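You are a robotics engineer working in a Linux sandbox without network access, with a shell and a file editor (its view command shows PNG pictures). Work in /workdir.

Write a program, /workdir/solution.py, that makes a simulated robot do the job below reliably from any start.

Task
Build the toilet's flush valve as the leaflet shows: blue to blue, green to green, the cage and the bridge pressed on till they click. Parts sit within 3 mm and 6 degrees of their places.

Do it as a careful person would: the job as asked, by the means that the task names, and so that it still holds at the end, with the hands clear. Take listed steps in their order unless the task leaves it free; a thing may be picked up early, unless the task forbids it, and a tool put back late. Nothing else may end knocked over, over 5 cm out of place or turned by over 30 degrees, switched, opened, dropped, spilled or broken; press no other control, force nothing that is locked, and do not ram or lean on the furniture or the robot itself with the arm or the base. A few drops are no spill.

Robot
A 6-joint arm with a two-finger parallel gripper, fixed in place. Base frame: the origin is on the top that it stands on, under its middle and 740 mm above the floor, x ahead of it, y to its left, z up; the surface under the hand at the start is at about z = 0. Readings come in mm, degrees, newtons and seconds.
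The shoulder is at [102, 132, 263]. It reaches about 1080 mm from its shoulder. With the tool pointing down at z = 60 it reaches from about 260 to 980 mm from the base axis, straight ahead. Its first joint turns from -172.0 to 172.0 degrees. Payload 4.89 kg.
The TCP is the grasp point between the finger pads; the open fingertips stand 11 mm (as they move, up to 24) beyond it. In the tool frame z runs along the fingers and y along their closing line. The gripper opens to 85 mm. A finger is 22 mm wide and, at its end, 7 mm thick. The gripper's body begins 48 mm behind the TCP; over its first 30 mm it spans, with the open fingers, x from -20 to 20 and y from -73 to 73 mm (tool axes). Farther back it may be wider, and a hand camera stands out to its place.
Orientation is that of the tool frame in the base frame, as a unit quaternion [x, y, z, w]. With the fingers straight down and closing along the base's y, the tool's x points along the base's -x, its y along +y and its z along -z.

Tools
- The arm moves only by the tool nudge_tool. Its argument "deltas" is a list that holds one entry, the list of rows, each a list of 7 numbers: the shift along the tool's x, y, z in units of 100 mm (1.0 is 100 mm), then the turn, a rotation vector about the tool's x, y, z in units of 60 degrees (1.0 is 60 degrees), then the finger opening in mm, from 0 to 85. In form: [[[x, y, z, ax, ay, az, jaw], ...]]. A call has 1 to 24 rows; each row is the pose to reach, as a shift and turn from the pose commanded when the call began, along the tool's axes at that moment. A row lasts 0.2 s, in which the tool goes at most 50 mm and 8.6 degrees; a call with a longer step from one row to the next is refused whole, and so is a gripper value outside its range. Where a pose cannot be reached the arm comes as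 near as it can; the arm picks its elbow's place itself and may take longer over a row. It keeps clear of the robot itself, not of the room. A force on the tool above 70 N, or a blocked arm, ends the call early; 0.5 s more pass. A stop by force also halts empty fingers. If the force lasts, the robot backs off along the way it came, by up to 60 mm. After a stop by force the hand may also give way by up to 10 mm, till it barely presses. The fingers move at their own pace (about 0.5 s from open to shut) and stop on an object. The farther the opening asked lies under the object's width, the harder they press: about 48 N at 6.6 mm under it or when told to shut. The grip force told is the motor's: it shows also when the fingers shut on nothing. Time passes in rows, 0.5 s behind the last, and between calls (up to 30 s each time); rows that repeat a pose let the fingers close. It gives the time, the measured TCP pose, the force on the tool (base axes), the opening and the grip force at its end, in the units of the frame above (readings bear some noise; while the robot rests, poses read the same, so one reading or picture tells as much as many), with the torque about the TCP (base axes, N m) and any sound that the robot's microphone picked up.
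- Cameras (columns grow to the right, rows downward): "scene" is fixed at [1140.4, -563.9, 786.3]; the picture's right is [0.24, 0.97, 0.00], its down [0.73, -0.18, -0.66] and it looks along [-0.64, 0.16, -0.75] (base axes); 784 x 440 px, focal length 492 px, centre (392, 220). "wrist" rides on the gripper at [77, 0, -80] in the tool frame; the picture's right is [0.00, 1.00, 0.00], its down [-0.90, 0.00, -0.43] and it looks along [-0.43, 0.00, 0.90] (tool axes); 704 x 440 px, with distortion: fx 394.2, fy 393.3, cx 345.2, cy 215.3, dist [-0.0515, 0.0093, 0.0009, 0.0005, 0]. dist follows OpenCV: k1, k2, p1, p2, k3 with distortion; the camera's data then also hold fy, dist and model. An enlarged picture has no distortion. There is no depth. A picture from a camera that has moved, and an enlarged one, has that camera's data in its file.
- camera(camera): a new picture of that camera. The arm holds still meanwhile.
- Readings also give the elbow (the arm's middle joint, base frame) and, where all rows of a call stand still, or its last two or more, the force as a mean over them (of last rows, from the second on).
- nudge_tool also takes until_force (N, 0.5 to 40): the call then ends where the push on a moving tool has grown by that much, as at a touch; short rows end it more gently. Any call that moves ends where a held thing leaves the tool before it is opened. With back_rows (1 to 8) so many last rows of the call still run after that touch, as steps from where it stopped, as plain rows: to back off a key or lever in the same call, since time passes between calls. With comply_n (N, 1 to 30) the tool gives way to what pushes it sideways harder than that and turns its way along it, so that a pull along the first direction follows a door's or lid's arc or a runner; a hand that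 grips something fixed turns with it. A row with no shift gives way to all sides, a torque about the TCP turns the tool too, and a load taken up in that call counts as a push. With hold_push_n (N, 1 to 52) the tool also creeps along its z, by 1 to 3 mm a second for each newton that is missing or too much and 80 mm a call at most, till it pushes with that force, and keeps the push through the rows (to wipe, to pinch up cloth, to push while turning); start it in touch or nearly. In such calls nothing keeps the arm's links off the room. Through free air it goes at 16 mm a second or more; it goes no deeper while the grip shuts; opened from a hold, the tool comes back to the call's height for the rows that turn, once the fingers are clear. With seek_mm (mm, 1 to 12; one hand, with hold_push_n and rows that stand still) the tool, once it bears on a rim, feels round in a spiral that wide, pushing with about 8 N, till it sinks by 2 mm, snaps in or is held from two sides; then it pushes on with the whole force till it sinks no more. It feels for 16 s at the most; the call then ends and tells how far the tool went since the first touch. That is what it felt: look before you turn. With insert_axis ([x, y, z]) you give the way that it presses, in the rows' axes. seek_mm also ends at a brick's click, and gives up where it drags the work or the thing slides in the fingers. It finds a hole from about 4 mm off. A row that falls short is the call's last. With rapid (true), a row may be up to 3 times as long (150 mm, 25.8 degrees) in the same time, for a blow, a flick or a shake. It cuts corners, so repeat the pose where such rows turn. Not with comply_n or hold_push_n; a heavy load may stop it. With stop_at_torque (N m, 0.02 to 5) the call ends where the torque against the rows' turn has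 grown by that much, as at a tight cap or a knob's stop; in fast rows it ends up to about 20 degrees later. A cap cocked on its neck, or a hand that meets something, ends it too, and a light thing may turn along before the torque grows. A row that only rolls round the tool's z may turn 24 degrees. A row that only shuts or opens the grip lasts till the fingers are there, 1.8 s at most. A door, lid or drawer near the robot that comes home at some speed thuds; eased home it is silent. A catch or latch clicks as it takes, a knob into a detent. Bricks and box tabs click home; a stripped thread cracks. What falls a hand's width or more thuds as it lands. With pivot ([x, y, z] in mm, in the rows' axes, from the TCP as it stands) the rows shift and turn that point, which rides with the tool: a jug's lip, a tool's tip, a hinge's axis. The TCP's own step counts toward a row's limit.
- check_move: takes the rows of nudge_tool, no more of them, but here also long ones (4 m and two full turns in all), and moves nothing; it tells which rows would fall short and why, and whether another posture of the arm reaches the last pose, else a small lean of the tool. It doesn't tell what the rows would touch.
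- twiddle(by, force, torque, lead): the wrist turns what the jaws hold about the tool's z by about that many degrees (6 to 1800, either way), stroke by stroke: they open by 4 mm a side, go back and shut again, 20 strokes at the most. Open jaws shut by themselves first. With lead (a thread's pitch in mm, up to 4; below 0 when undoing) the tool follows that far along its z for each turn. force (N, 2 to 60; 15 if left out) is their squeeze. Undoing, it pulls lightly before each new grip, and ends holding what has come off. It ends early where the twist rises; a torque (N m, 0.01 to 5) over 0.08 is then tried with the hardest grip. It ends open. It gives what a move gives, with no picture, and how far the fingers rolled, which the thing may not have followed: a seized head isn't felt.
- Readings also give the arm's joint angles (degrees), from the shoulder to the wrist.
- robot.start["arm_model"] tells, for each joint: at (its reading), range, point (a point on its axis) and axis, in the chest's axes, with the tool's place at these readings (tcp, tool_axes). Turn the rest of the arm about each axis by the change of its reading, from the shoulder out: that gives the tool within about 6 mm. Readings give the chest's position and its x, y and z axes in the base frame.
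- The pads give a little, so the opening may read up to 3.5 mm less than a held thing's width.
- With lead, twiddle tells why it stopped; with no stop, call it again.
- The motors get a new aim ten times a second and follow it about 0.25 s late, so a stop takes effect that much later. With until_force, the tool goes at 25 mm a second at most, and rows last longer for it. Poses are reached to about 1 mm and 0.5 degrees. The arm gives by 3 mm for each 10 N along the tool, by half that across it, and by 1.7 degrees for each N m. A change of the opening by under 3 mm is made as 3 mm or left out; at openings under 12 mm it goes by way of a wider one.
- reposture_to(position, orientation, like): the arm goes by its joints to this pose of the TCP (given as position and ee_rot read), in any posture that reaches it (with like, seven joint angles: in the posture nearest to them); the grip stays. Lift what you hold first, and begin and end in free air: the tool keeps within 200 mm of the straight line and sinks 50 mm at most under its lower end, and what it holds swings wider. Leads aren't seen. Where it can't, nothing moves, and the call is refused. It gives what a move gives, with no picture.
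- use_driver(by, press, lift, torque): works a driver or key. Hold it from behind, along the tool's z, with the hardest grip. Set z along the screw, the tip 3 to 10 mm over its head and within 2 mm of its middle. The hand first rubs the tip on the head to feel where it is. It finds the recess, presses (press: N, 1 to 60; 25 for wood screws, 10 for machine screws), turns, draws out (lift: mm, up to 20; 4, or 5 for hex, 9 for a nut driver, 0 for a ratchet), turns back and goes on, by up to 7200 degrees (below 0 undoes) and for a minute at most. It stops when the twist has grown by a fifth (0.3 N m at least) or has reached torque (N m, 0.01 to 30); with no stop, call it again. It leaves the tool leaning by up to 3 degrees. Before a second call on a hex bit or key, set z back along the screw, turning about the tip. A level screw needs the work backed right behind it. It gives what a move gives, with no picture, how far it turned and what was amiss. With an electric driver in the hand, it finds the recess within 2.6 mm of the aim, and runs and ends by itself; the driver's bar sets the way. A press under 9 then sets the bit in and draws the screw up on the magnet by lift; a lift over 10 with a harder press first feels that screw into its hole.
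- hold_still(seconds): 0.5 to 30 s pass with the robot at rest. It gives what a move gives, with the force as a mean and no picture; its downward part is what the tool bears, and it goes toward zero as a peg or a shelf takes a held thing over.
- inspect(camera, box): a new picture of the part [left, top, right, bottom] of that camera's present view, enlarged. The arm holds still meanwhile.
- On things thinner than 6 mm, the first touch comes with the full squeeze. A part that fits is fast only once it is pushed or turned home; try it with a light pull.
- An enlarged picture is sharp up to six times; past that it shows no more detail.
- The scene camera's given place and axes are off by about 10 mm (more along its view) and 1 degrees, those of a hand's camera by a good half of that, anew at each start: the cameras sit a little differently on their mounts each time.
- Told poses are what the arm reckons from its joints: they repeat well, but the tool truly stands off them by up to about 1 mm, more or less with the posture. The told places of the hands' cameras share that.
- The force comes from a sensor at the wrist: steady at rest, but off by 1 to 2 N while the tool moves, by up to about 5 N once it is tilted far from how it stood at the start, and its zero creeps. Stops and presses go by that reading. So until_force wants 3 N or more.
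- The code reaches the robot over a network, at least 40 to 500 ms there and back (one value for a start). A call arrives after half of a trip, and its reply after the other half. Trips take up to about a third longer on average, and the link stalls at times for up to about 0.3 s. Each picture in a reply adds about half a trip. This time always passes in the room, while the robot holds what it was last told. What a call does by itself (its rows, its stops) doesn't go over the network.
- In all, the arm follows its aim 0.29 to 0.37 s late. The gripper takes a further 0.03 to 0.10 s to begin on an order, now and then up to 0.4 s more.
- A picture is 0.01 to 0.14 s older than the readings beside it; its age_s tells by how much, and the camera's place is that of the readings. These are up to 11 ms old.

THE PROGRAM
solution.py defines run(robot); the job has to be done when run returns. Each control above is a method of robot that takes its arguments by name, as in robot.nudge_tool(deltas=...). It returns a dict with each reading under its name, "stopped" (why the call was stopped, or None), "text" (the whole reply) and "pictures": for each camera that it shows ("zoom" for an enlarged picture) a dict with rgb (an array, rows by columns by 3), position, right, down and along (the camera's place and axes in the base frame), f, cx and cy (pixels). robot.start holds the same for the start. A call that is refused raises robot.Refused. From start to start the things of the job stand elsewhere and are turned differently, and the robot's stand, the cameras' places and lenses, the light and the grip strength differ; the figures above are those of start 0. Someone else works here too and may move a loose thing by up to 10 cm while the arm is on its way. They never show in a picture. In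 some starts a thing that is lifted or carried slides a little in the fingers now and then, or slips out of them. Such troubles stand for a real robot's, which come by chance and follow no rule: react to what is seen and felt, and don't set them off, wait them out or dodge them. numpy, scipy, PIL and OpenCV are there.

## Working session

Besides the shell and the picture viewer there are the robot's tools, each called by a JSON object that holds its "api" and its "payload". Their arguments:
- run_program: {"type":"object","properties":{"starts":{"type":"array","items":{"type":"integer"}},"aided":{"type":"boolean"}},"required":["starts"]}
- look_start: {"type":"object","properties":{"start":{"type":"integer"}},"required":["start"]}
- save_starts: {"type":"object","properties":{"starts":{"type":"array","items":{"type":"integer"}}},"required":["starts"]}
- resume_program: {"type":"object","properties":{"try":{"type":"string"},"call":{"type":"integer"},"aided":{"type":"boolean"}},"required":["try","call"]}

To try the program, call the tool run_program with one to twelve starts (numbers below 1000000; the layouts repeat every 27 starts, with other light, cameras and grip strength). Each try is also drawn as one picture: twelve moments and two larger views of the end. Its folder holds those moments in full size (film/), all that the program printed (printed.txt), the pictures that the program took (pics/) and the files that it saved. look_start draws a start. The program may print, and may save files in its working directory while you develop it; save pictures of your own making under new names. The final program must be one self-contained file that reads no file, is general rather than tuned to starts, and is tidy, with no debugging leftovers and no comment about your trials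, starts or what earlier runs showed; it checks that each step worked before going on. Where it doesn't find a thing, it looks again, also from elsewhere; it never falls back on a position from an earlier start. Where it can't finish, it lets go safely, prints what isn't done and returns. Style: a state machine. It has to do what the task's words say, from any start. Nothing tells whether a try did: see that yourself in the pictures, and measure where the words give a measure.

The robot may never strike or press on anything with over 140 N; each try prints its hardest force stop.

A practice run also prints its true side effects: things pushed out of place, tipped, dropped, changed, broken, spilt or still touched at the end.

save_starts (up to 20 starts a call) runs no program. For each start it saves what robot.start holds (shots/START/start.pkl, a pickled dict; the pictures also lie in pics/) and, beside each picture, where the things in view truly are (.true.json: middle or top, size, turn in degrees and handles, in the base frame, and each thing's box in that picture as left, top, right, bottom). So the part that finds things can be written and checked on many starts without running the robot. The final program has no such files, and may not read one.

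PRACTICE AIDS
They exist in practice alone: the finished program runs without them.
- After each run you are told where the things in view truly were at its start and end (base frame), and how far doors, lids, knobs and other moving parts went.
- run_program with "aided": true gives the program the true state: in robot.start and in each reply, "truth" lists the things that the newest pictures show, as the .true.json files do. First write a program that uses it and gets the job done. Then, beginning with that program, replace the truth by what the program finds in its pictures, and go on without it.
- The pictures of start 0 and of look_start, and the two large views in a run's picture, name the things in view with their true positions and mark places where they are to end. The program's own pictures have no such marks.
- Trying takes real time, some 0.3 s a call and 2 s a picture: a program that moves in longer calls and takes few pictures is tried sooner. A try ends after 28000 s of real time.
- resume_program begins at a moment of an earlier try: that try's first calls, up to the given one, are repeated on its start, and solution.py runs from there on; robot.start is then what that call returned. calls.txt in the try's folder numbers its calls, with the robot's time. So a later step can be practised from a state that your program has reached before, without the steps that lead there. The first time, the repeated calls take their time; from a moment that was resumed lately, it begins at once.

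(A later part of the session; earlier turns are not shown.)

```bash
cd /workdir; cat dev/src/60_plan.py
```

```text
# ---------------------------------------------------------------- planning

PITCHES = (0, 8, 16, 24, 32, 45, 58, 70, 80, 90, 105, 120, 135, 150, 165, 180)
ROCKS = (6, 12)  # a ring that is taken by its wall this far askew rights itself between the fingers
SPINS = [frame(turn=spin * Z) for spin in range(0, 360, 15)]
STEEPEST, PARKING_COST, LET_GO = 75, 45, 8
LOOSE_HEIGHT, SAFE_HEIGHT = 105, 170  # above all loose things, and above the valve
STRIDE, TURN = 44, 6.5  # the most in one row
NEVER = np.inf


class Hold:
    """A way to hold a part: the tool's pose in the part's frame, and that from which the fingers close on it."""

    def __init__(self, part, pose, width, cost=0.0, rock=np.eye(4)):
        self.part, self.pose, self.width, self.cost, self.closing = part, pose, width, cost, pose @ rock

    @cached_property
    def fits(self):
        """Whether only the pads touch the part."""
        return hand_shape(self.width + 5.5).gap(carry(inverse(self.pose), self.part.shape.skin)) > 1.6


@cache
def holds_of(part):
    """Holds at all pitches, in groups of the same orientation; long contact near the pads' middle costs least."""
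    groups = []
    for grip, pitch in itertools.product(part.grips, {*PITCHES, *np.negative(PITCHES[:-1])}):
        width, low, high, half, turn, offset = grip
        zone = np.array([(x, 0, z) for x in spread(-half, half, 2) for z in spread(low, high, 0.5)])
        axes = FLIP @ frame(turn=pitch * Y)
        x, _, z = carry(inverse(axes), zone).T
        step, holds = max(1.0, (high - low) / 10), []
        shifts = np.arange(-12, 13) * max(3, 1.5 * step)
        for across, tip in itertools.product(x.mean() + shifts, np.arange(z.min() + 3.5, z.max() + 12, step)):
            touch = (np.abs(x - across) < 10) & (z < tip) & (z > tip - 34)
            contact = np.hypot(np.ptp(x[touch]), np.ptp(z[touch])) if touch.any() else 0
            if contact >= 2.9:
                cost = 20 * max(0, 1 - contact / min(24, high - low)) + 1.5 * abs(x[touch].mean() - across)
                cost += 3 * max(0, 7 - (tip - z[touch].min())) + 0.1 * abs(tip - z[touch].mean() - 12)
                cost += 0.3 * abs(zone[touch, 0].mean())
                pose = frame(turn=turn * Z) @ axes @ frame((across, offset, tip - tip_of(width)))
                holds.append(Hold(part, pose, width, cost))
        groups.append(sorted(holds, key=lambda hold: hold.cost))
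        for rock in ROCKS if offset and not pitch else ():
            side = np.sign(offset)
            turn = turned_about(tip_of(width) * Z - side * width / 2 * Y, side * rock * X)
            groups.append([Hold(part, hold.pose, width, hold.cost + rock, turn) for hold in holds])
    return groups


class Move:
    """Where the tool goes to take or leave a part, with the hold and the fingers' opening there."""

    def __init__(self, cost=NEVER, tool=None, hold=None, opening=None, goal=None, fitting=False):
        self.cost, self.tool, self.hold, self.opening = cost, tool, hold, opening
        self.goal, self.fitting = goal, fitting  # the pose in which the part is left, and whether that is its seat


def cheapest(*moves):
    return min(moves, key=lambda move: move.cost)


def lean_of(tool):
    return np.degrees(np.arccos(np.clip(-tool[2, 2], -1, 1)))


def lean_cost(tool):
    """Leaning costs, and more with the camera on the lower side."""
    return 0.35 * lean_of(tool) + 15 * max(0, -tool[2, 0])


def turning_cost(a, b):
    return np.abs(a - b) @ (0.03, 0.02, 0.02, 0.03, 0.03, 0.025)


def stance_cost(terrain, joints, opening):
    """The cost of standing so, by the room that the hand's body and the arm have."""
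    tool, links = arm_at(joints)
    room = terrain.room(carry(tool, hand_points(opening)[1]))
    room = room and min(room, terrain.room(underside(links[2:])))
    if not room:
        return NEVER
    strain = max(0, 36 - joints[2]) + max(0, joints[2] - 146) + max(0, abs(joints[5]) - 155) + max(0, -100 - joints[0])
    return 60 / room + 0.6 * strain + 100 / (1 + terrain.room(underside(links[:2]))) ** 2


def squared(part, scenery):
    """The part's pose, set exactly level and on the floor if it nearly stands so."""
    up = part.pose[:3, 2] * np.sign(part.pose[2, 2])
    if not part.resting or part.shape.boxes or angle(up, Z) > 3.5:
        return part.pose
    pose = turned_about(part.middle, np.degrees(np.cross(up, Z))) @ part.pose
    above = carry(pose, part.shape.skin)[:, 2].min() - floor_at(part.middle, scenery)
    return raised(pose, -above) if abs(above) < 1.5 else pose


def forms_of(part, pose):
    """The part's pose, and the poses that look the same; a round part gets its y axis level."""
    poses = [pose] + [pose @ frame(2 * part.shape.middle * Z, 180 * X)] * part.reversible
    if part.shape.boxes:
        return poses
    level = [pose @ frame(turn=np.degrees(np.arctan2(pose[2, 1], pose[2, 0])) * Z) for pose in poses]
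    return [pose @ spin for pose in level if pose[2, 2] > -0.5 or not part.reversible for spin in SPINS]


class Planner:
    """Chooses how to take a part and where to bring it."""

    def __init__(self, bench, part, joints, barred=()):
        self.bench, self.part, self.joints, self.barred = bench, part, joints, barred
        self.others = [thing for thing in bench.scenery if thing is not part]
        self.wide = wide_terrain(self.others)
        self.terrains, self.deliveries = {}, {}

    def near(self, point):
        key = tuple(np.round(point[:2] / 20))
        if key not in self.terrains:
            self.terrains[key] = near_terrain(self.others, point)
        return self.terrains[key]

    def reach_cost(self, tool, opening, rise):
        """The cost of coming straight down to this pose, and the joints there."""
        joints = posture_for(tool)
        if joints is None or posture_for(raised(tool, rise)) is None:
            return NEVER, None
        if any(norm(tool[:3, 3] - other[:3, 3]) < 40 and norm(turn_of(inverse(other) @ tool)) < 25 for other in self.barred):
            return 60 + stance_cost(self.wide, joints, opening), joints
        return stance_cost(self.wide, joints, opening), joints

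    def leaving(self, hold, goals, lean, drop, rise, fitting):
        """The best way to leave the held part in one of the goal poses."""
        best, opening = Move(), min(85, hold.width + LET_GO)
        options = [(goal, goal @ hold.pose) for goal in goals]
        if not options or lean_of(options[0][1]) > lean:
            return best
        fingers = np.vstack([hand_points(hold.width)[0], hand_points(opening)[0]])
        for goal, tool in options:
            terrain = self.near(goal[:3, 3])
            for short in range(drop + 1):
                room = terrain.room(carry(tool, fingers) + short * Z, -0.3)
                cost = (1 + fitting) * lean_cost(tool) + 2 * short + (30 / room if room else NEVER)
                if cost < best.cost:
                    extra, joints = self.reach_cost(raised(tool, short), opening, rise)
                    cost += extra + (turning_cost(joints, self.joints) if extra < NEVER else 0)
                    best = cheapest(best, Move(cost, raised(tool, short), hold, opening, goal, fitting))
                    break
        return best

    def seats(self):
        seat = self.bench.base.pose @ frame(self.part.seat)
        return [seat] if self.part.shape.boxes else [seat @ spin for spin in SPINS]

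    def fitting(self, hold, goals, lean):
        part = self.part
        return self.leaving(hold, goals, lean, part.drop, part.entry - part.seat[2] + 20, True)

    def parking(self, hold, rest, cost):
        """The best way to put the part down on the bare table in this rest."""
        centred = frame(-carry(rest, self.part.shape.middle) * (1, 1, 0)) @ rest
        goals = [frame(spot) @ spin @ centred for spot in self.free_spots for spin in SPINS[::2]]
        best = self.leaving(hold, goals, 91, 2, 70, False)
        best.cost += cost
        return best

    @cached_property
    def free_spots(self):
        """Places near the valve where the table is seen to be bare and the arm has its full freedom."""
        disc = np.array([carry(spin, r * X) for spin in SPINS for r in np.linspace(15, self.part.shape.radius + 20, 4)])
        spots = [carry(frame(SHOULDER * X, pan * Z), r * X) for pan in range(-96, 121, 3) for r in range(380, 780, 25)]
        chosen = []
        for spot in sorted(spots, key=lambda spot: norm(spot - self.bench.base.middle) + abs(norm(spot) - 580)):
            if len(chosen) < 4 and all(norm(spot - other) > 100 for other in chosen):
                if self.wide.room(spot + disc + Z, 0.5) > 8 and self.bench.bare(spot + disc):
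                    chosen.append(spot)
        return chosen

    def delivery(self, hold, tilt):
        """The best way on with the part in this hold: to its seat, else to the table to be taken better."""
        if hold not in self.deliveries:
            part, about = self.part, frame(turn=180 * Z)
            lying = PARKING_COST * (1 if tilt > 130 else 2.5)
            move = self.fitting(hold, self.seats(), part.lean)
            for rest, cost in ((part.rests[0], PARKING_COST if part.stands else NEVER),
                               (part.rests[1], lying), (about @ part.rests[1] @ about, lying)):
                if move.cost > cost + 15:
                    move = cheapest(move, self.parking(hold, rest, cost))
            self.deliveries[hold] = move
        return self.deliveries[hold]

    def amended(self, move, hold, tilt):
        """The same delivery with the hold and the valve as they are now; another one if that no longer works."""
        if move.fitting:
            seat = min(self.seats(), key=lambda seat: norm(turn_of(inverse(seat) @ move.goal)))
            same = self.fitting(hold, [seat], self.part.lean + 10)
        else:
            same = self.leaving(hold, [move.goal], 100, 6, 70, False)
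        return same if same.cost < NEVER else self.delivery(hold, tilt)

    def taking(self, choice=None):
        """The best way to take the part, counting in the way to bring it to its place."""
        part, best = self.part, Move()
        tilt = angle(part.pose[:3, 2], Z)
        pose = squared(part, self.others)
        without, with_ = self.near(part.middle), near_terrain(self.others + [Thing(part.shape, pose)], part.middle)
        options = []
        for form, holds in itertools.product(forms_of(part, pose), choice or holds_of(part)):
            tool = form @ holds[0].closing
            if lean_of(tool) < STEEPEST and abs(tool[2, 1]) < 0.6:
                later = 0.7 * lean_of(holds[0].pose) if lean_of(holds[0].pose) <= part.lean else PARKING_COST
                options += [(lean_cost(tool) + hold.cost + min(later, PARKING_COST), form, hold) for hold in holds]
        for least, form, hold in sorted(options, key=first):
            if least + 12 > best.cost:
                break
            tool = form @ hold.closing
            if not hold.fits or lean_cost(tool) + hold.cost + self.deliveries.get(hold, Move(0)).cost + 7 > best.cost:
                continue
            joints = posture_for(tool)
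            room, opening = self.finger_room(tool, hold.width, without, with_) if joints is not None else (0, 0)
            if not room:
                continue
            extra = 45 / room + turning_cost(joints, self.joints)
            if least + extra + 7 < best.cost:
                cost = lean_cost(tool) + hold.cost + extra + self.reach_cost(tool, opening, 60)[0]
                if cost < best.cost:
                    best = cheapest(best, Move(cost + self.delivery(hold, tilt).cost, tool, hold, opening))
        return best

    def finger_room(self, tool, width, without, with_):
        """The most room that the fingers can have on their way down and shut, and the opening that gives it."""
        best, swept = (0, 0), NEVER
        for opening in sorted({min(85, width + more) for more in (0, 8, 14, 22, 32, 42)}):
            points = carry(tool, hand_points(opening)[0])
            swept = min(swept, without.room(points, self.part.headroom))
            if swept <= best[0]:
                break
            if opening > width:
                best = max(best, (min(swept, with_.room(points, self.part.headroom)), opening), key=first)
        return best

    def pressing(self):
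        """The best pose of the tool with its fingertips on top of the seated part."""
        part, best = self.part, Move()
        top = self.bench.base.pose @ frame(part.seat + part.height * Z)
        for spin in SPINS:
            tool = top @ spin @ FLIP @ frame(-tip_of(part.press) * Z)
            room = self.near(top[:3, 3]).room(carry(tool, hand_points(part.press)[0]), 1)
            cost, joints = self.reach_cost(tool, part.press, 40)
            if room and cost < NEVER:
                best = cheapest(best, Move(cost + 30 / room + turning_cost(joints, self.joints), tool))
        return best


def viewpoint(bench, joints, target, distance, slant=5, unlike=(), subject=None):
    """A pose of the tool from which the wrist camera sees the target, if possible turned well away from earlier views."""
    terrain, mount, best = wide_terrain(bench.scenery), CAMERA @ bench.wrist_camera.pose, Move()
    for spin, lean, scale in itertools.product(SPINS, (0, -12, -25, 12, 25), (1, 1.25)):
        tool = spin @ FLIP @ frame(turn=lean * Y)
        camera = tool @ mount
        camera[:3, 3] = target - distance * scale * unit(camera[:3, 2] - 0.1 * camera[:3, 1])
        tool = camera @ inverse(mount)
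        posture = posture_for(tool)
        if posture is None or tool[2, 3] < SAFE_HEIGHT - 20:
            continue
        cost = turning_cost(posture, joints) + 0.2 * abs(lean - slant) + 30 * (scale - 1)
        cost += 0.5 * max([0] + [80 - norm(turn_of(inverse(view.told) @ camera)) for view in unlike])
        if cost < best.cost:
            sight = np.linspace(camera[:3, 3], target + 0.55 * (camera[:3, 3] - target), 12)
            cost += stance_cost(terrain, posture, 85) + 200 / (1 + terrain.room(carry(tool, hand_points(85)[0])))
            cost += 30 * (not terrain.room(sight))
            if subject and cost < best.cost:
                cost += 40 * (1 - bench.foresee(subject, tool, [Thing(hand_shape(subject.press), tool)]))
            best = cheapest(best, Move(cost, tool))
    return best.tool


def ascent(pose, rise, stride=20):
    """Joints on the way straight up; where the arm is too short for that, it draws in."""
    way = [joints_of(pose)]
    for height in spread(0, max(rise, 0), stride)[1:]:
        joints = joints_of(raised(pose, height))
        if joints is None or joints[2] < LOWEST_JOINTS[2] - 2:
            break
        way.append(joints)
    while arm_at(way[-1])[0][2, 3] < pose[2, 3] + rise - 1 and way[-1][1] > 0:
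        way.append(way[-1] + (0, -2, 2, 0, 0, 0))
    return way


def swing(start, goal):
    """Joints on the way from one posture to another, about a row apart."""
    fine = np.linspace(start, goal, 61)
    poses = [arm_at(joints)[0] for joints in fine]
    rows = np.cumsum([0] + [length_in_rows(inverse(a) @ b, STRIDE) + 1e-6 for a, b in zip(poses, poses[1:])])
    return [start + (goal - start) * t for t in np.interp(spread(0, rows[-1], 0.95), rows, np.linspace(0, 1, 61))]


def length_in_rows(way, stride):
    return max(norm(way[:3, 3]) / stride, norm(turn_of(way)) / TURN)


def route(terrain, start, goal, points, heights):
    """Poses from start to goal: up, across and down, at the first height that leaves room for these points of the tool."""
    def clear(joints):
        tool, links = arm_at(joints)
        hand = carry(tool, points)
        return hand[:, 2].min() > LOOSE_HEIGHT - 10 and terrain.room(hand) > 16 and terrain.room(underside(links[2:])) > 8

    for height in heights:
        up, down = (ascent(end, height - carry(end, points)[:, 2].min()) for end in (start, goal))
        across = swing(up[-1], down[-1])
        if all(map(clear, across)):
            break
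    return [arm_at(joints)[0] for joints in up[1:] + across + down[::-1]]
```

```bash
cd /workdir; cat dev/src/30_vision.py
```

```text
# ---------------------------------------------------------------- seeing

class Estimate:
    """A pose, and how far it may be off along and about its own axes."""

    def __init__(self, pose, doubt=(0,) * 6):
        self.pose, self.doubt = pose, doubt


class Thing(Estimate):
    """A shape at a pose, which it has had since the view with the given number."""

    def __init__(self, shape, pose=None, doubt=(0,) * 6, since=0):
        super().__init__(pose, doubt)
        self.shape, self.since, self.resting, self.perch = shape, since, False, 0

    def set_down(self, pose, since):
        self.pose, self.since = pose, since

    def floor(self, point):
        """The height at which this thing bears what stands at the point."""
        return 0.0

    @property
    def middle(self):
        return carry(self.pose, self.shape.middle)


def sample(image, pixels, how=cv2.INTER_LINEAR):
    pixels = pixels.astype(np.float32)
    return cv2.remap(image, pixels[..., 0], pixels[..., 1], how, borderMode=cv2.BORDER_REPLICATE)


def pose_of(picture):
    axes = np.column_stack([picture[key] for key in ("right", "down", "along")])
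    return frame(picture["position"], Rotation.from_matrix(axes).as_rotvec(degrees=True))


class Camera(Estimate):
    """How a camera truly sits against its told pose, and the tint of its pictures."""

    def __init__(self):
        super().__init__(np.eye(4), (8, 8, 8, 1, 1, 1))
        self.tint = 0.07

    def colours(self, rgb, whole):
        tone = np.log(cv2.GaussianBlur(rgb.astype(np.float32), (0, 0), 0.8) + 12)
        warm, green = tone @ (0.53, 0.32, -0.85), tone @ (-0.85, 1.38, -0.53)
        top = (green > 0.08) & (green < 0.2) & (np.abs(warm) < 0.3)
        if whole and top.mean() > 0.1:
            self.tint = np.median(warm[top])
        warm -= self.tint
        tests = [green < -0.25, green > 0.3, warm < -0.27, green > 0.065, warm > 0.17]
        return np.select(tests, [RED, GREEN, BLUE, TABLE, TAN], GREY).astype(np.uint8)


class View:
    """One picture, with the place from which it was taken."""

    def __init__(self, picture, camera, number, whole=True):
        self.camera, self.number, self.hand = camera, number, []
        self.told, self.slip = pose_of(picture), Estimate(np.eye(4))
        self.f, self.centre = picture["f"], np.array([picture["cx"], picture["cy"]]) - 0.5
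        self.size = np.array(picture["rgb"].shape[1::-1])
        self.tone = cv2.GaussianBlur(np.log(picture["rgb"].astype(np.float32) + 25), (0, 0), 0.8)
        self.colours = camera.colours(picture["rgb"], whole)

    @property
    def pose(self):
        return self.told @ self.camera.pose @ self.slip.pose

    def project(self, points):
        """Pixels of points given in the camera's frame."""
        return points[..., :2] / np.maximum(points[..., 2:], 1) * self.f + self.centre

    def pixels(self, points):
        return self.project(carry(inverse(self.pose), points))

    def shows(self, pixels, border=3):
        return ((pixels >= border) & (pixels < self.size - border)).all(-1)

    def is_near(self, thing):
        return norm(thing.middle - self.pose[:3, 3]) < 480

    def rays(self, pixels):
        flat = (pixels - self.centre) / self.f
        return unit(np.concatenate([flat, np.ones_like(flat[..., :1])], -1)) @ self.pose[:3, :3].T

    def on_level(self, pixels, z):
        """Where the rays through these pixels meet a level plane."""
        eye, rays = self.pose[:3, 3], self.rays(pixels)
        return eye + rays * (z - eye[2]) / np.minimum(rays[..., 2:], -0.05)

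    def cast(self, things, rays):
        """Depth and colour of the nearest of the things along each ray."""
        depths, colours = np.full(len(rays), np.inf), np.full(len(rays), -1)
        eye = self.pose[:3, 3]
        for thing in things:
            depth, colour = thing.shape.cast(carry(inverse(thing.pose), eye), rays @ thing.pose[:3, :3])
            nearer = depth < depths
            depths[nearer], colours[nearer] = depth[nearer], colour[nearer]
        return depths, colours

    def present(self, scenery):
        return self.hand + [thing for thing in scenery if thing.since <= self.number]

    def outline(self, thing, scenery):
        """The thing's edge points that this view can show, and the share of the unhidden ones that they make up."""
        eye = self.pose[:3, 3]
        own_eye = carry(inverse(thing.pose), eye)
        points, tangents = thing.shape.outline(own_eye)
        span, sideways = norm(points - own_eye), np.cross(unit(points - own_eye), tangents)
        depths = [thing.shape.cast(own_eye, unit(points + s * unit(sideways) - own_eye))[0] for s in (-0.15, 0.15)]
        open_ = (np.maximum(*depths) > span - 0.6) & (np.minimum(*depths) > span - 4) & (norm(sideways) > 0.2)
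        placed = carry(thing.pose, points)
        seen = np.flatnonzero(open_ & self.shows(self.pixels(placed)))
        others = [other for other in self.present(scenery) if other is not thing]
        seen = seen[self.cast(others, unit(placed[seen] - eye))[0] > span[seen] - 2.5]
        return points[seen], tangents[seen], len(seen) / max(1, open_.sum())

    def edges(self, pixels, normals, blur):
        """How far along each normal the picture has an edge, and how sure that is."""
        t = spread(-3 * blur, 3 * blur, max(0.5, blur / 6))
        step = t[1] - t[0]
        line, across = pixels[:, None] + t[:, None] * normals[:, None], max(1.0, step) * normals[:, None]
        slope = norm(sample(self.tone, line + across) - sample(self.tone, line - across))
        before, at, after = slope[:, :-2], slope[:, 1:-1], slope[:, 2:]
        offset = t[1:-1] + step * np.clip(0.5 * (before - after) / np.minimum(before - 2 * at + after, -1e-6), -1, 1)
        weight = (at >= before) * (at > after) * np.clip(at - 0.04, 0, 0.4) * np.exp(-0.5 * (offset / blur) ** 2)
        total = weight.sum(1)
        return (weight * offset).sum(1) / (total + 1e-9), total / (total + 0.05)

    def misfit(self, thing, points, tangents, tolerance):
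        """Weighted offsets of the outline from the picture's edges, and how they change with both poses."""
        relative = inverse(self.pose) @ thing.pose
        seen = carry(relative, points)
        pixels, scale = self.project(seen), seen[:, 2] / self.f
        normals = unit((self.project(carry(relative, points + 0.1 * tangents)) - pixels)[:, ::-1] * (-1, 1))
        blur = max(0.9, tolerance / np.median(scale))
        offset, sure = self.edges(pixels, normals, blur)
        slope = np.c_[normals, -(normals * seen[:, :2]).sum(1) / seen[:, 2]]
        own = slope @ relative[:3, :3]
        weight = np.sqrt(sure) / np.maximum(blur * scale, 0.5)
        by_thing = np.c_[own, np.radians(np.cross(points, own))] * weight[:, None]
        by_camera = -np.c_[slope, np.radians(np.cross(seen, slope))] * weight[:, None]
        swell = (own * (points - thing.shape.middle)).sum(1) / thing.shape.radius * weight
        swell /= np.sqrt(swell @ swell + 1 / (0.45 * blur * np.median(scale)) ** 2)
        return offset * scale * weight, by_thing, by_camera, swell, sure.mean()

    def unexplained(self, scenery):
        """The picture's colours, with ANY wherever a known thing accounts for them."""
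        pixels = np.stack(np.meshgrid(*(np.arange(2.0, n + 2, 4) for n in self.size)), -1)
        known = self.cast(self.present(scenery), self.rays(pixels.reshape(-1, 2)))[1].reshape(pixels.shape[:2])
        colours = self.colours.copy()
        for colour in (TAN, RED, BLUE, GREEN, GREY, ANY):
            mask = cv2.dilate((known == colour).astype(np.uint8), np.ones((3, 3), np.uint8))
            mask = cv2.resize(mask, tuple(self.size), interpolation=cv2.INTER_NEAREST) > 0
            colours[mask & ((colours == colour) | (colour == ANY))] = ANY
        return colours

    def match(self, colours, shape, poses, slack):
        """Slides the shape, in each of these poses at one spot, over the colours: (score, pose) where it fits best."""
        middle = carry(inverse(self.pose) @ poses[0], shape.middle)
        centre, cell = self.project(middle), shape.radius / 16 * self.f * norm(middle) / middle[2] ** 2

        def grid(cells, parts):
            steps = (np.arange((2 * cells + 1) * parts) + 0.5) / parts - cells - 0.5
            return centre + cell * np.stack(np.meshgrid(steps, steps), -1)

        fine = grid(19 + slack, 3)
        seen = np.where(self.shows(fine, 0), sample(colours, fine, cv2.INTER_NEAREST), ANY)
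        layers = np.dstack([LIKENESS[colour, seen] for colour in shape.colours] + [seen != ANY]).astype(np.float32)
        layers = cv2.resize(layers, None, fx=1 / 3, fy=1 / 3, interpolation=cv2.INTER_AREA)
        rays, found = self.rays(grid(19, 1).reshape(-1, 2)), []
        for pose in poses:
            stencil = self.cast([Thing(shape, pose)], rays)[1].reshape(39, 39)
            inside = np.dstack([stencil == colour for colour in shape.colours]).astype(np.float32)
            rim = (cv2.dilate((stencil >= 0).astype(np.uint8), np.ones((5, 5), np.uint8)) > 0) & (stencil < 0)
            inside *= np.where(np.array(shape.colours) == GREY, 1, 3)
            inside /= inside.sum() + 1e-6
            around = rim / (rim.sum() + 1e-6) - (stencil == ANY) / ((stencil >= 0).sum() + 1e-6) / 2
            kernel = np.dstack([2 * inside - around[..., None], -inside.sum(2)]).astype(np.float32)
            _, score, _, at = cv2.minMaxLoc(cv2.matchTemplate(layers, kernel, cv2.TM_CCORR))
            at = centre + cell * (np.array(at) - slack)
            here = carry(pose, shape.middle)
            found.append((score, frame(self.on_level(at, here[2]) - here) @ pose))
        return found

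    def on_table(self, points):
        """Whether the foot of each point lies within the table's outline in this picture."""
        pixels = self.pixels(np.reshape(points, (-1, np.shape(points)[-2], 3)) * (1, 1, 0))
        return ((sample(self.table, pixels, cv2.INTER_NEAREST) > 0) & self.shows(pixels)).reshape(np.shape(points)[:-1])

    @cached_property
    def table(self):
        mask = cv2.morphologyEx((self.colours == TABLE).astype(np.uint8), cv2.MORPH_OPEN, np.ones((7, 7), np.uint8))
        _, labels, stats, _ = cv2.connectedComponentsWithStats(mask)
        if len(stats) < 2 or self.hand:
            return np.ones_like(mask)
        main = np.isin(labels, 1 + np.flatnonzero(stats[1:, 4] > 0.25 * stats[1:, 4].max())).astype(np.uint8)
        return cv2.fillConvexPoly(np.zeros_like(mask), cv2.convexHull(cv2.findNonZero(main)), 1)

    def patches(self, colours, shape):
        """The middles of patches on the table that have the shape's colours and about its size."""
        cell = shape.radius / 5
        spots = np.stack(np.meshgrid(np.arange(-500, 1150, cell), np.arange(-1150, 1150, cell), [15]), -1)[:, :, 0]
        pixels = self.pixels(spots)
        within = self.on_table(spots)

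        def cover(wanted, reach):
            mask = cv2.blur(np.isin(colours, wanted).astype(np.float32), (3, 3))
            return cv2.GaussianBlur(sample(mask, pixels) * self.shows(pixels), (0, 0), reach)

        strength = (cover(shape.colours, 2) - 0.8 * cover(shape.colours, 6)) * within
        if len(shape.colours) > 1:
            strength *= cover(shape.colours[:-1], 4) > 0.002
        found = []
        while len(found) < 7 and strength.max() > 0.03:
            found.append(spots[np.unravel_index(strength.argmax(), strength.shape)])
            strength[norm(spots - found[-1]) < shape.radius] = 0
        return found

    def guesses(self, shape, rests, scenery):
        """Resting poses in which the shape would account for unexplained colours, the likeliest first."""
        colours, found = self.unexplained(scenery), []
        for spot in self.patches(colours, shape):
            for rest in rests:
                middle = carry(rest, shape.middle)
                place = self.on_level(self.pixels(spot), middle[2] + floor_at(spot, scenery))
                yaws = [0] if abs(rest[2, 2]) > 0.99 and not shape.boxes else range(0, 360, 15)
                poses = [frame(place, yaw * Z) @ frame(-middle) @ rest for yaw in yaws]
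                found += sorted(self.match(colours, shape, poses, 14), key=first, reverse=True)[:2]
        turned = []
        for _, pose in sorted(found, key=first, reverse=True)[:24]:
            middle = carry(pose, shape.middle)
            poses = [turned_about(middle, turn * Z) @ pose for turn in (0, -5, 5, -10, 10)]
            turned.append(max(self.match(colours, shape, poses, 4), key=first))
        distinct, least = [], max([0.3] + [score for score, _ in turned]) - 0.5
        for score, pose in sorted(turned, key=first, reverse=True):
            if score > least and not any(alike(shape, pose, other, shape.radius / 10, 8) for other in distinct):
                distinct.append(pose)
        return distinct[:10]

    def agreement(self, thing, scenery):
        """How much of the thing's outline is in sight, and how well edges and colours bear it out."""
        points, tangents, share = self.outline(thing, scenery)
        if len(points) <= 8:
            return 0.0, 0.0
        pixels = self.pixels(carry(thing.pose, thing.shape.skin[::1 + len(thing.shape.skin) // 600]))
        rays = self.rays(pixels[self.shows(pixels)])
        depth, expected = self.cast([thing], rays)
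        others = [other for other in self.present(scenery) if other is not thing]
        seen = self.colours[tuple(np.round(pixels[self.shows(pixels)]).astype(int).T[::-1])]
        weight = (depth < self.cast(others, rays)[0] + 2) * (expected >= 0) * np.where(expected < GREY, 3, expected == GREY)
        colour = (weight @ LIKENESS[expected, seen] + 1) / (weight.sum() + 1)
        return share, self.misfit(thing, points, tangents, 0.3)[-1] * (0.5 + 0.5 * colour)


def first(pair):
    return pair[0]


def alike(shape, a, b, shift, turn):
    """Whether two poses of a shape differ by less than this; a roll about its axis doesn't count for a round one."""
    off = norm(turn_of(inverse(a) @ b)) if shape.boxes else angle(a[:3, 2], b[:3, 2])
    return off < turn and norm(carry(a, shape.middle) - carry(b, shape.middle)) < shift


def floor_at(point, scenery):
    return max([0.0] + [thing.floor(point) for thing in scenery])


def rests_of(shape, tilts):
    """The shape's poses on the floor in each of these tilts."""
    return [frame(-carry(frame(turn=tilt), shape.skin)[:, 2].min() * Z, tilt) for tilt in tilts]


def adjust(things, views, scenery, tolerances, cameras=(), fixed=()):
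    """Shifts the things, and the cameras if given, until their outlines lie on the edges in all views."""
    for view in views:
        view.slip.pose = np.eye(4)
        view.slip.doubt = np.repeat((0.3, 0.05), 3) * (1 if cameras or view is not views[-1] else 0.2)
    loose = [*things, *cameras, *(view.slip for view in views)]
    slots = {estimate: np.arange(6) + 6 * i for i, estimate in enumerate(loose)}
    firmness = 1 / (np.concatenate([np.multiply(each.doubt, each not in fixed) for each in loose]) + 1e-4) ** 2
    drift = np.zeros(len(firmness))
    for i, tolerance in enumerate(tolerances):
        if i % 4 == 0:
            outlines = [(view, thing, *view.outline(thing, scenery)[:2]) for view in views for thing in things
                        if thing.since <= view.number]
        normal, pull = np.diag(firmness), -firmness * drift
        for view, thing, points, tangents in outlines:
            if len(points) > 8:
                offset, by_thing, by_camera, swell, _ = view.misfit(thing, points, tangents, tolerance)
                movers = [view.slip] + [view.camera] * (view.camera in cameras)
                columns = np.hstack([by_thing] + [by_camera] * len(movers))
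                slot = np.concatenate([slots[estimate] for estimate in [thing] + movers])
                telling = columns - np.outer(swell, swell @ columns)
                normal[np.ix_(slot, slot)] += telling.T @ columns
                pull[slot] += telling.T @ offset
        for thing in things:
            if thing.resting:
                up = thing.pose[2, :3]
                foot = thing.shape.skin[np.argmin(thing.shape.skin @ up)]
                spot = carry(thing.pose, foot)
                above = spot[2] - floor_at(spot, scenery)
                if not 0 < above < thing.perch:
                    row = np.r_[up, np.radians(np.cross(foot, up))] / 2
                    normal[np.ix_(slots[thing], slots[thing])] += np.outer(row, row)
                    pull[slots[thing]] += row * (np.clip(above, 0, thing.perch) - above) / 2
        step = np.linalg.solve(normal, pull)
        drift += step
        for estimate, slot in slots.items():
            estimate.pose = estimate.pose @ frame(*step[slot].reshape(2, 3))
```

```bash
cd /workdir; cat dev/src/40_bench.py dev/src/50_arm.py
```

```text
# ---------------------------------------------------------------- what is known of the bench

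LEVEL = (8, 8, 0, 0, 0, 8)
FINE = (1.5, 1, 0.7, 0.5, 0.4, 0.3)
GOOD = 0.42


class Fixture(Thing):
    """A thing that stands on the table and is not to be moved."""

    def __init__(self, name, shape):
        super().__init__(shape, doubt=LEVEL)
        self.name, self.rests = name, [np.eye(4)]


class Base(Fixture):
    """The valve's base, with all that is fitted to it."""

    def __init__(self):
        super().__init__("base", base_shape())

    def floor(self, point):
        return PLATE[2] * (np.abs(carry(inverse(self.pose), point)[:2]) < PLATE[:2]).all()


class Tray(Fixture):
    def __init__(self):
        super().__init__("tray", tray_shape())

    def floor(self, point):
        return TRAY_FLOOR * (np.abs(carry(inverse(self.pose), point)[:2]) < TRAY).all()


class Grip(NamedTuple):
    """Two opposite faces of a part, from a low to a high z and half a breadth to each side."""

    width: float
    low: float
    high: float
    half: float = 0
    turn: float = 0  # of the closing line from the part's y
    offset: float = 0  # of the fingers' middle along the closing line


class Part(Thing):
    """A piece of the valve."""

    seat = None  # its foot on the base when it is fitted
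    entry = 0  # the height of its foot at which it meets the valve
    grips = ()  # where it can be taken
    squeeze = 6  # how far under its width the fingers close
    headroom = 1.5  # how near the fingertips may come to what it lies on
    lean = 60  # how far the hand may lean while it fits the part
    drop = 0  # how far the part may be left to slide home
    press = 0  # the opening of the fingers when they press it down
    clicks = False  # whether it has to be pressed till it clicks
    tilts = (0 * Y, 90 * Y, 180 * Y)  # the ways in which it can lie
    wobble = 5  # how far askew of those it may be
    perch = 0  # how far above the floor a rim or a holder may bear it
    stands = True  # whether it can be put down upright
    reversible = False  # whether it is the same upside down

    def __init__(self, name, shape, **traits):
        super().__init__(shape)
        vars(self).update(traits, name=name)
        self.rests = rests_of(shape, self.tilts) + [frame(0.7 * self.perch * Z)] * (self.perch > 5)
        self.set_down(None, 0)

    @property
    def height(self):
        return 2 * self.shape.middle[2]

    def set_down(self, pose, since):
        self.pose, self.since, self.resting = pose, since, True
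        self.doubt = (6, 6, 6, self.wobble, self.wobble, self.wobble * bool(self.shape.boxes))


def valve_parts():
    """The parts in the leaflet's order. The seal is taken by its wall, so that it stays round."""
    a_float = dict(entry=ROD_TOP, grips=[Grip(37, 0, 28)], press=14, tilts=(0 * Y, 90 * Y), wobble=2, reversible=True)
    a_button = dict(entry=140, squeeze=5, lean=80, drop=8, wobble=1.5, perch=4, stands=False)
    return [
        Part("seal", seal_shape(), seat=(0, 0, 30), entry=36, grips=[Grip(13.2, 0, 9, offset=s * 17.1) for s in (-1, 1)],
             squeeze=5, headroom=0.2, lean=10, drop=4, press=32, tilts=(0 * Y, 90 * Y), wobble=8, reversible=True),
        Part("overflow tube", tube_shape(), seat=(0, 0, 26), entry=39, grips=[Grip(24, 30, 76)], press=16,
             tilts=(0 * Y, 100.5 * Y, 48 * Y, 180 * Y), perch=1),
        Part("cage", cage_shape(), seat=(0, 0, 18), entry=102, grips=[Grip(57, 44, 86)], squeeze=7, press=34, clicks=True),
        Part("blue float", float_shape(BLUE), seat=(-ROD, 0, 40), **a_float),
        Part("green float", float_shape(GREEN), seat=(ROD, 0, 66), **a_float),
        Part("bridge", bridge_shape(), seat=(0, 0, 104), entry=ROD_TOP, squeeze=7, clicks=True,
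             grips=[Grip(38, 2, 36, turn=turn) for turn in (0, 180)] + [Grip(79.4, 12, 36, 17, turn) for turn in (90, 270)],
             tilts=(0 * X, 90 * X, -90 * X, 180 * X, 25 * X, -25 * X, 10 * Y, -10 * Y), wobble=8, perch=14),
        Part("blue button", button_shape(BLUE, 13.35, 5.4), seat=(-20, 0, 116), grips=[Grip(26.7, 15, 35)], **a_button),
        Part("green button", button_shape(GREEN, 9.3, 3.85), seat=(20, 0, 116), grips=[Grip(18.6, 15, 35)], **a_button),
    ]


class Bench:
    """All pictures so far, and the poses of the things that they show. A thing that isn't found has no pose."""

    def __init__(self):
        self.views, self.wrist_camera, self.scene_camera = [], Camera(), Camera()
        self.base, self.leaflet = Base(), Fixture("leaflet", leaflet_shape())
        self.trays = [Tray(), Tray()]
        self.parts = valve_parts()  # those that are yet to be fitted
        self.stand, self.settled = Thing(stand_shape(), np.eye(4)), False

    @property
    def scenery(self):
        return placed(self.stand, self.base, self.leaflet, *self.trays, *self.parts)

    def add(self, picture, camera):
        self.views.append(View(picture, camera, len(self.views)))
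        return self.views[-1]

    def witnesses(self, thing, most=4):
        """The newest wrist views that show the thing as it now stands."""
        return [view for view in self.views if view.camera is self.wrist_camera and view.number >= thing.since
                and view.shows(view.pixels(thing.middle), -thing.shape.radius)][-most:]

    def rating(self, thing, views):
        shares, marks = np.reshape([view.agreement(thing, self.scenery) for view in views], (-1, 2)).T
        return shares @ marks / (shares.sum() + 0.15)

    def candidates(self, thing, view, poses=None):
        """(rating, pose) of likely places of the thing in this view, the best first."""
        kept, thing.pose = thing.pose, None
        found = []
        for thing.pose in poses or view.guesses(thing.shape, thing.rests, self.scenery):
            adjust([thing], [view], self.scenery, np.geomspace(thing.shape.radius / 40 + 1, 0.5, 16))
            found.append((self.rating(thing, [view]), thing.pose))
        thing.pose = kept
        return sorted(found, key=first, reverse=True)

    def choose(self, thing, found, witnesses):
        """Gives the thing that one of the candidate poses which its witnesses bear out best, if they do at all."""
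        best = (GOOD, None)
        for _, thing.pose in sorted(found, key=first, reverse=True)[:6]:
            views = witnesses or self.witnesses(thing)
            adjust([thing], views, self.scenery, (2, 2) + FINE)
            best = max(best, (self.rating(thing, views), thing.pose), key=first)
        thing.pose = best[1]

    def find(self, thing, views, poses=None):
        """Searches the views for the thing."""
        found = [pair for view in views for pair in self.candidates(thing, view, poses)]
        self.choose(thing, found, views if len(views) == 1 else None)

    def track(self, thing, view, share):
        """Refits the thing with a new view that shows this share of it; older views count while they agree."""
        older, least = [other for other in self.witnesses(thing) if other is not view], GOOD * share / (share + 0.15)
        found = self.candidates(thing, view, [thing.pose])
        if thing in self.parts or found[0][0] < least:
            found += self.candidates(thing, view)
        rating, pose = max(found, key=first)
        if rating < least:
            thing.pose = thing.pose if thing in self.trays else None
            return
        if thing is not self.base:
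            self.choose(thing, found, older + [view])
        if (thing is self.base or thing.pose is None or self.rating(thing, [view]) < rating - 0.06
                or self.rating(thing, older) < GOOD):
            thing.pose, thing.since = pose, view.number

    def review(self, view, focus, ignored):
        """Checks what a new view shows, refits the thing in focus, and looks out for what is missing."""
        for thing in placed(self.base, *self.trays, *self.parts):
            share, mark = view.agreement(thing, self.scenery)
            doubtful = share > 0.6 and mark < GOOD and view.is_near(thing) and thing is not ignored
            if doubtful or thing is focus and share > 0.2:
                self.track(thing, view, share)
        for thing in (self.base, *self.parts):
            if thing.pose is None and thing is not ignored:
                thing.set_down(None, view.number)
                self.find(thing, [view])

    def foresee(self, thing, tool, hand):
        """The share of the thing that the wrist camera would see with the tool and the hand's things at this pose."""
        view = copy.copy([view for view in self.views if view.camera is self.wrist_camera][-1])
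        view.told, view.hand = tool @ CAMERA, hand
        return view.outline(thing, self.scenery)[2]

    @staticmethod
    def between_fingers(hold, view):
        """The hold as the view shows it: the part may have slid along the pads and swung between them."""
        (hand, held), view.hand = view.hand, view.hand[:1]
        tool, expected, closing = hand.pose, held.pose, np.abs(hold.pose[:3, 1])
        held.doubt = np.r_[4 - 3.5 * closing, 1 + 6 * closing] * (1, 1, 1, 1, 1, bool(held.shape.boxes))
        pads, best = carry(tool, (tip_of(hold.width) - 10) * Z), (GOOD - 0.1, expected)
        for slide, swing in itertools.product((0, 5, 10), (0, -9, 9, -18, 18)):
            held.pose = frame(-slide * Z) @ turned_about(pads, swing * tool[:3, 1]) @ expected
            adjust([held], [view], [], (3, 2.5, 2, 2) + FINE + FINE[-2:])
            change = inverse(expected) @ held.pose
            rating = view.agreement(held, [])[1] - 0.004 * norm(change[:3, 3]) - 0.002 * norm(turn_of(change))
            best = max(best, (rating, held.pose), key=first)
        return Hold(hold.part, inverse(best[1]) @ tool, hold.width)

    def on_valve(self, part, view):
        """Fits the part on its way down the valve; its pose against its seat, or None if it isn't there."""
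        seat = self.base.pose @ frame(part.seat)
        part.resting, part.doubt = False, (0.3, 0.3, 5, 3, 3, 1 * bool(part.shape.boxes))
        poses = [raised(seat, height) for height in spread(0, part.entry - part.seat[2], 5)]
        rating, part.pose = self.candidates(part, view, poses)[0]
        part.set_down(part.pose if rating > GOOD - 0.1 else None, part.since)
        part.resting = part.pose is None
        return None if part.pose is None else inverse(seat) @ part.pose

    def join(self, part):
        """Makes a fitted part a piece of the base."""
        self.parts.remove(part)
        self.base.shape = self.base.shape.joined(part.shape, part.seat)

    def bare(self, points):
        """Whether a picture shows nothing but the table at all these points."""
        for view in self.views:
            pixels = view.pixels(points)
            if view.shows(pixels).all() and (sample(view.colours, pixels[None], cv2.INTER_NEAREST) == TABLE).all():
                return True
        return False

    def sketch(self, view):
        """Finds the large things roughly."""
        for thing in (self.base, *self.trays):
            if thing.pose is None:
                self.find(thing, [view])
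        if self.leaflet.pose is None and self.base.pose is not None:
            self.find(self.leaflet, [view], self.leaflet_poses(view))

    def leaflet_poses(self, view):
        """Poses in which the leaflet faces the base and has its printed seal on a red blob."""
        _, _, stats, middles = cv2.connectedComponentsWithStats((view.colours == RED).astype(np.uint8))
        poses = []
        for pixel, error in itertools.product(middles[1:][stats[1:, 4] > 20], (-24, -12, 0, 12, 24)):
            spot = view.on_level(pixel, PRINTED_SEAL[2] + error) - error * Z
            x, y, _ = spot - self.base.middle
            if 180 < np.hypot(x, y) < 500:
                facing = np.degrees(np.arctan2(-x, y))
                poses += [frame(spot, (facing + off) * Z) @ frame(-PRINTED_SEAL) for off in range(-18, 19, 6)]
        return poses

    def calibrate(self, views):
        """Works out from views of the base how the wrist camera sits, and with it where the large things stand."""
        base, rough = self.base, self.base.pose
        base.doubt = (8, 8, 8, 0.5, 0.5, 8)
        found = [(view, *pair) for view in views for pair in self.candidates(base, view)[:1] if pair[0] > GOOD]
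        base.doubt = LEVEL
        if len(found) < 3:
            return False
        terms = np.vstack([np.c_[-view.told[:3, :3], X, Y] for view, _, _ in found])
        solved = np.linalg.lstsq(terms, np.concatenate([pose[:3, 3] for _, _, pose in found]), rcond=0.02)[0]
        self.wrist_camera.pose = frame(solved[:3])
        base.pose = frame((*solved[3:], 0), turn_of(found[-1][2]) * Z)
        adjust([base], views, [], (4, 3, 3, 2, 2) + FINE + FINE[-2:], [self.wrist_camera])
        if min(self.rating(base, [view]) for view in views) < GOOD:
            base.pose, self.wrist_camera.pose = rough, np.eye(4)
            return False
        shift = frame(base.pose[:3, 3] - rough[:3, 3])
        for thing in placed(self.leaflet, *self.trays):
            thing.pose = shift @ thing.pose
        scene = self.views[0]
        self.scene_camera.pose = inverse(scene.told) @ shift @ scene.told
        return True

    def settle(self):
        """Fits the large things and both cameras to all views together, and tells the trays apart by their holders."""
        things = placed(self.base, self.leaflet, *self.trays)
        for thing in things[1:]:
            adjust([thing], self.witnesses(thing), things, np.geomspace(8, 1, 12))
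        adjust(things, self.views[:1], things, np.geomspace(6, 1, 8), [self.scene_camera], fixed=things)
        adjust(things, self.views, things, FINE, [self.wrist_camera, self.scene_camera])
        for tray in placed(*self.trays):
            options = [(self.rating(Thing(holders(Shape()), pose), self.witnesses(tray)), holders, pose)
                       for holders in (with_body_holders, with_top_holders)
                       for pose in (tray.pose, tray.pose @ frame(turn=180 * Z))]
            _, holders, tray.pose = max(options, key=first)
            tray.shape = holders(tray_shape())
        self.settled = True


def placed(*things):
    return [thing for thing in things if thing.pose is not None]
# ---------------------------------------------------------------- the arm

SHOULDER = np.array([60.0, 0.0, 263.0])
UPPER_ARM, FOREARM, OFFSET, LINK, HAND = 425, 392, 134, 100, 242
LOWEST_JOINTS = np.array([-112, -45, 22, -55, 30, -170])
HIGHEST_JOINTS = np.array([160, 105, 156, 262, 150, 170])


def joints_of(pose):
    """Pan, lift, elbow, pitch, bend and roll for a pose of the tool, or None if the arm is too short."""
    z = pose[:3, 2]
    wrist = pose[:3, 3] - HAND * z - SHOULDER
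    pan = np.arctan2(wrist[1], wrist[0]) - np.arcsin(OFFSET / max(OFFSET, np.hypot(*wrist[:2])))
    out, side = np.array([np.cos(pan), np.sin(pan), 0]), np.array([-np.sin(pan), np.cos(pan), 0])
    link = unit([-z[2] * side[1], z[2] * side[0], z @ out])
    ahead, up = wrist @ out - LINK * link @ out, wrist[2] - LINK * link[2]
    cosine = (ahead ** 2 + up ** 2 - UPPER_ARM ** 2 - FOREARM ** 2) / (2 * UPPER_ARM * FOREARM)
    if abs(cosine) > 1:
        return None
    elbow = np.arccos(cosine)
    lift = np.arctan2(ahead, up) - np.arctan2(FOREARM * np.sin(elbow), UPPER_ARM + FOREARM * cosine)
    pitch = lift + elbow + np.arctan2(link[2], link @ out)
    roll = np.arctan2(pose[:3, 1] @ link, -pose[:3, 0] @ link)
    return np.degrees([pan, lift, elbow, pitch, np.arccos(z @ side), roll])


def posture_for(pose):
    """The joints for a pose if the arm takes it without meeting itself or a joint's end, else None."""
    joints = joints_of(pose)
    if joints is None or norm((pose[:3, 3] - SHOULDER)[:2]) < 240:
        return None
    return joints if (joints > LOWEST_JOINTS).all() and (joints < HIGHEST_JOINTS).all() else None


def arm_at(joints):
    """The tool's pose, and the arm's links as (one end, other end, radius), the shoulder first."""
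    pan, lift, elbow, pitch, bend, roll = np.radians(joints)
    out, side = np.array([np.cos(pan), np.sin(pan), 0]), np.array([-np.sin(pan), np.cos(pan), 0])
    link = np.cos(pitch - lift - elbow) * out + np.sin(pitch - lift - elbow) * Z
    z = np.cos(bend) * side + np.sin(bend) * np.cross(side, link)
    x = -np.cos(roll) * link - np.sin(roll) * np.cross(z, link)
    middle = SHOULDER + UPPER_ARM * (np.sin(lift) * out + np.cos(lift) * Z)
    end = middle + FOREARM * (np.sin(lift + elbow) * out + np.cos(lift + elbow) * Z)
    corner = end + OFFSET * side
    wrist = corner + LINK * link
    pose = np.eye(4)
    pose[:3] = np.column_stack([x, np.cross(z, x), z, wrist + HAND * z])
    return pose, [(SHOULDER + 90 * side, SHOULDER + 152 * side, 62), (SHOULDER + 138 * side, middle + 138 * side, 54),
                  (middle + 150 * side, middle, 60), (middle, end, 46), (end - 15 * side, corner, 44),
                  (corner - 20 * link, wrist, 44), (wrist - 20 * z, wrist + 60 * z, 43)]


def drawn_in(pan, roll):
    """A posture with the hand high and near the robot."""
    return np.array([np.clip(pan, -88, 140), -8, 108, 100, 90, np.clip(roll, -150, 150)])


BOWL = np.array([(np.sin(down) * np.cos(round_), np.sin(down) * np.sin(round_), -np.cos(down))
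                 for down in spread(0, np.pi / 2, 0.4) for round_ in spread(0, 2 * np.pi, 0.4 / (np.sin(down) + 0.1))[1:]])


def underside(links):
    """Points on the lower side of the links."""
    return np.vstack([(a + np.outer(spread(0, 1, 25 / norm(b - a)), b - a))[:, None] + r * BOWL
                      for a, b, r in links]).reshape(-1, 3)


@cache
def hand_points(opening):
    """Points on the fingers' ends, and on the rest of the hand."""
    skin = hand_shape(opening).skin
    ends = skin[:, 2] > tip_of(opening) - 36
    return skin[ends], skin[~ends][::3]


class Terrain:
    """A map of how high the things reach. What is above it can come down and go up again freely."""

    def __init__(self, things, centre, reach, cell, margins):
        self.corner, self.cell, self.margins = np.asarray(centre)[:2] - reach, cell, margins
        self.count = int(2 * reach / cell)
        heights = np.zeros((self.count, self.count), np.float32)
        for thing in things:
            points = carry(thing.pose, thing.shape.skin)
            np.maximum.at(heights, self.cells(points), points[:, 2])
        heights[[0, -1]] = heights[:, [0, -1]] = 0
        heights = cv2.morphologyEx(heights, cv2.MORPH_CLOSE, np.ones((int(4 / cell) | 1,) * 2, np.uint8))
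        self.maps = []
        for margin in margins:
            steps = np.arange(-int(margin / cell), int(margin / cell) + 1) * cell
            self.maps.append(cv2.dilate(heights, (np.hypot(steps, steps[:, None]) <= margin).astype(np.uint8)))

    def cells(self, points):
        return tuple(np.clip((points[:, :2] - self.corner) / self.cell, 0, self.count - 1).astype(int).T)

    def room(self, points, headroom=None):
        """The widest margin that the points keep sideways and, unless a headroom is given, above the map."""
        cells, room = self.cells(points), 0
        for margin, heights in zip(self.margins, self.maps):
            if (points[:, 2] - heights[cells]).min() < (headroom or margin):
                break
            room = margin
        return room


def near_terrain(things, centre):
    return Terrain(things, centre, 130, 1, (1.5, 2.3, 3.2, 4.5, 6, 9))


def wide_terrain(things):
    return Terrain(things, (300, 0), 1250, 4, (4.1, 8.1, 16.1, 32.1))
```

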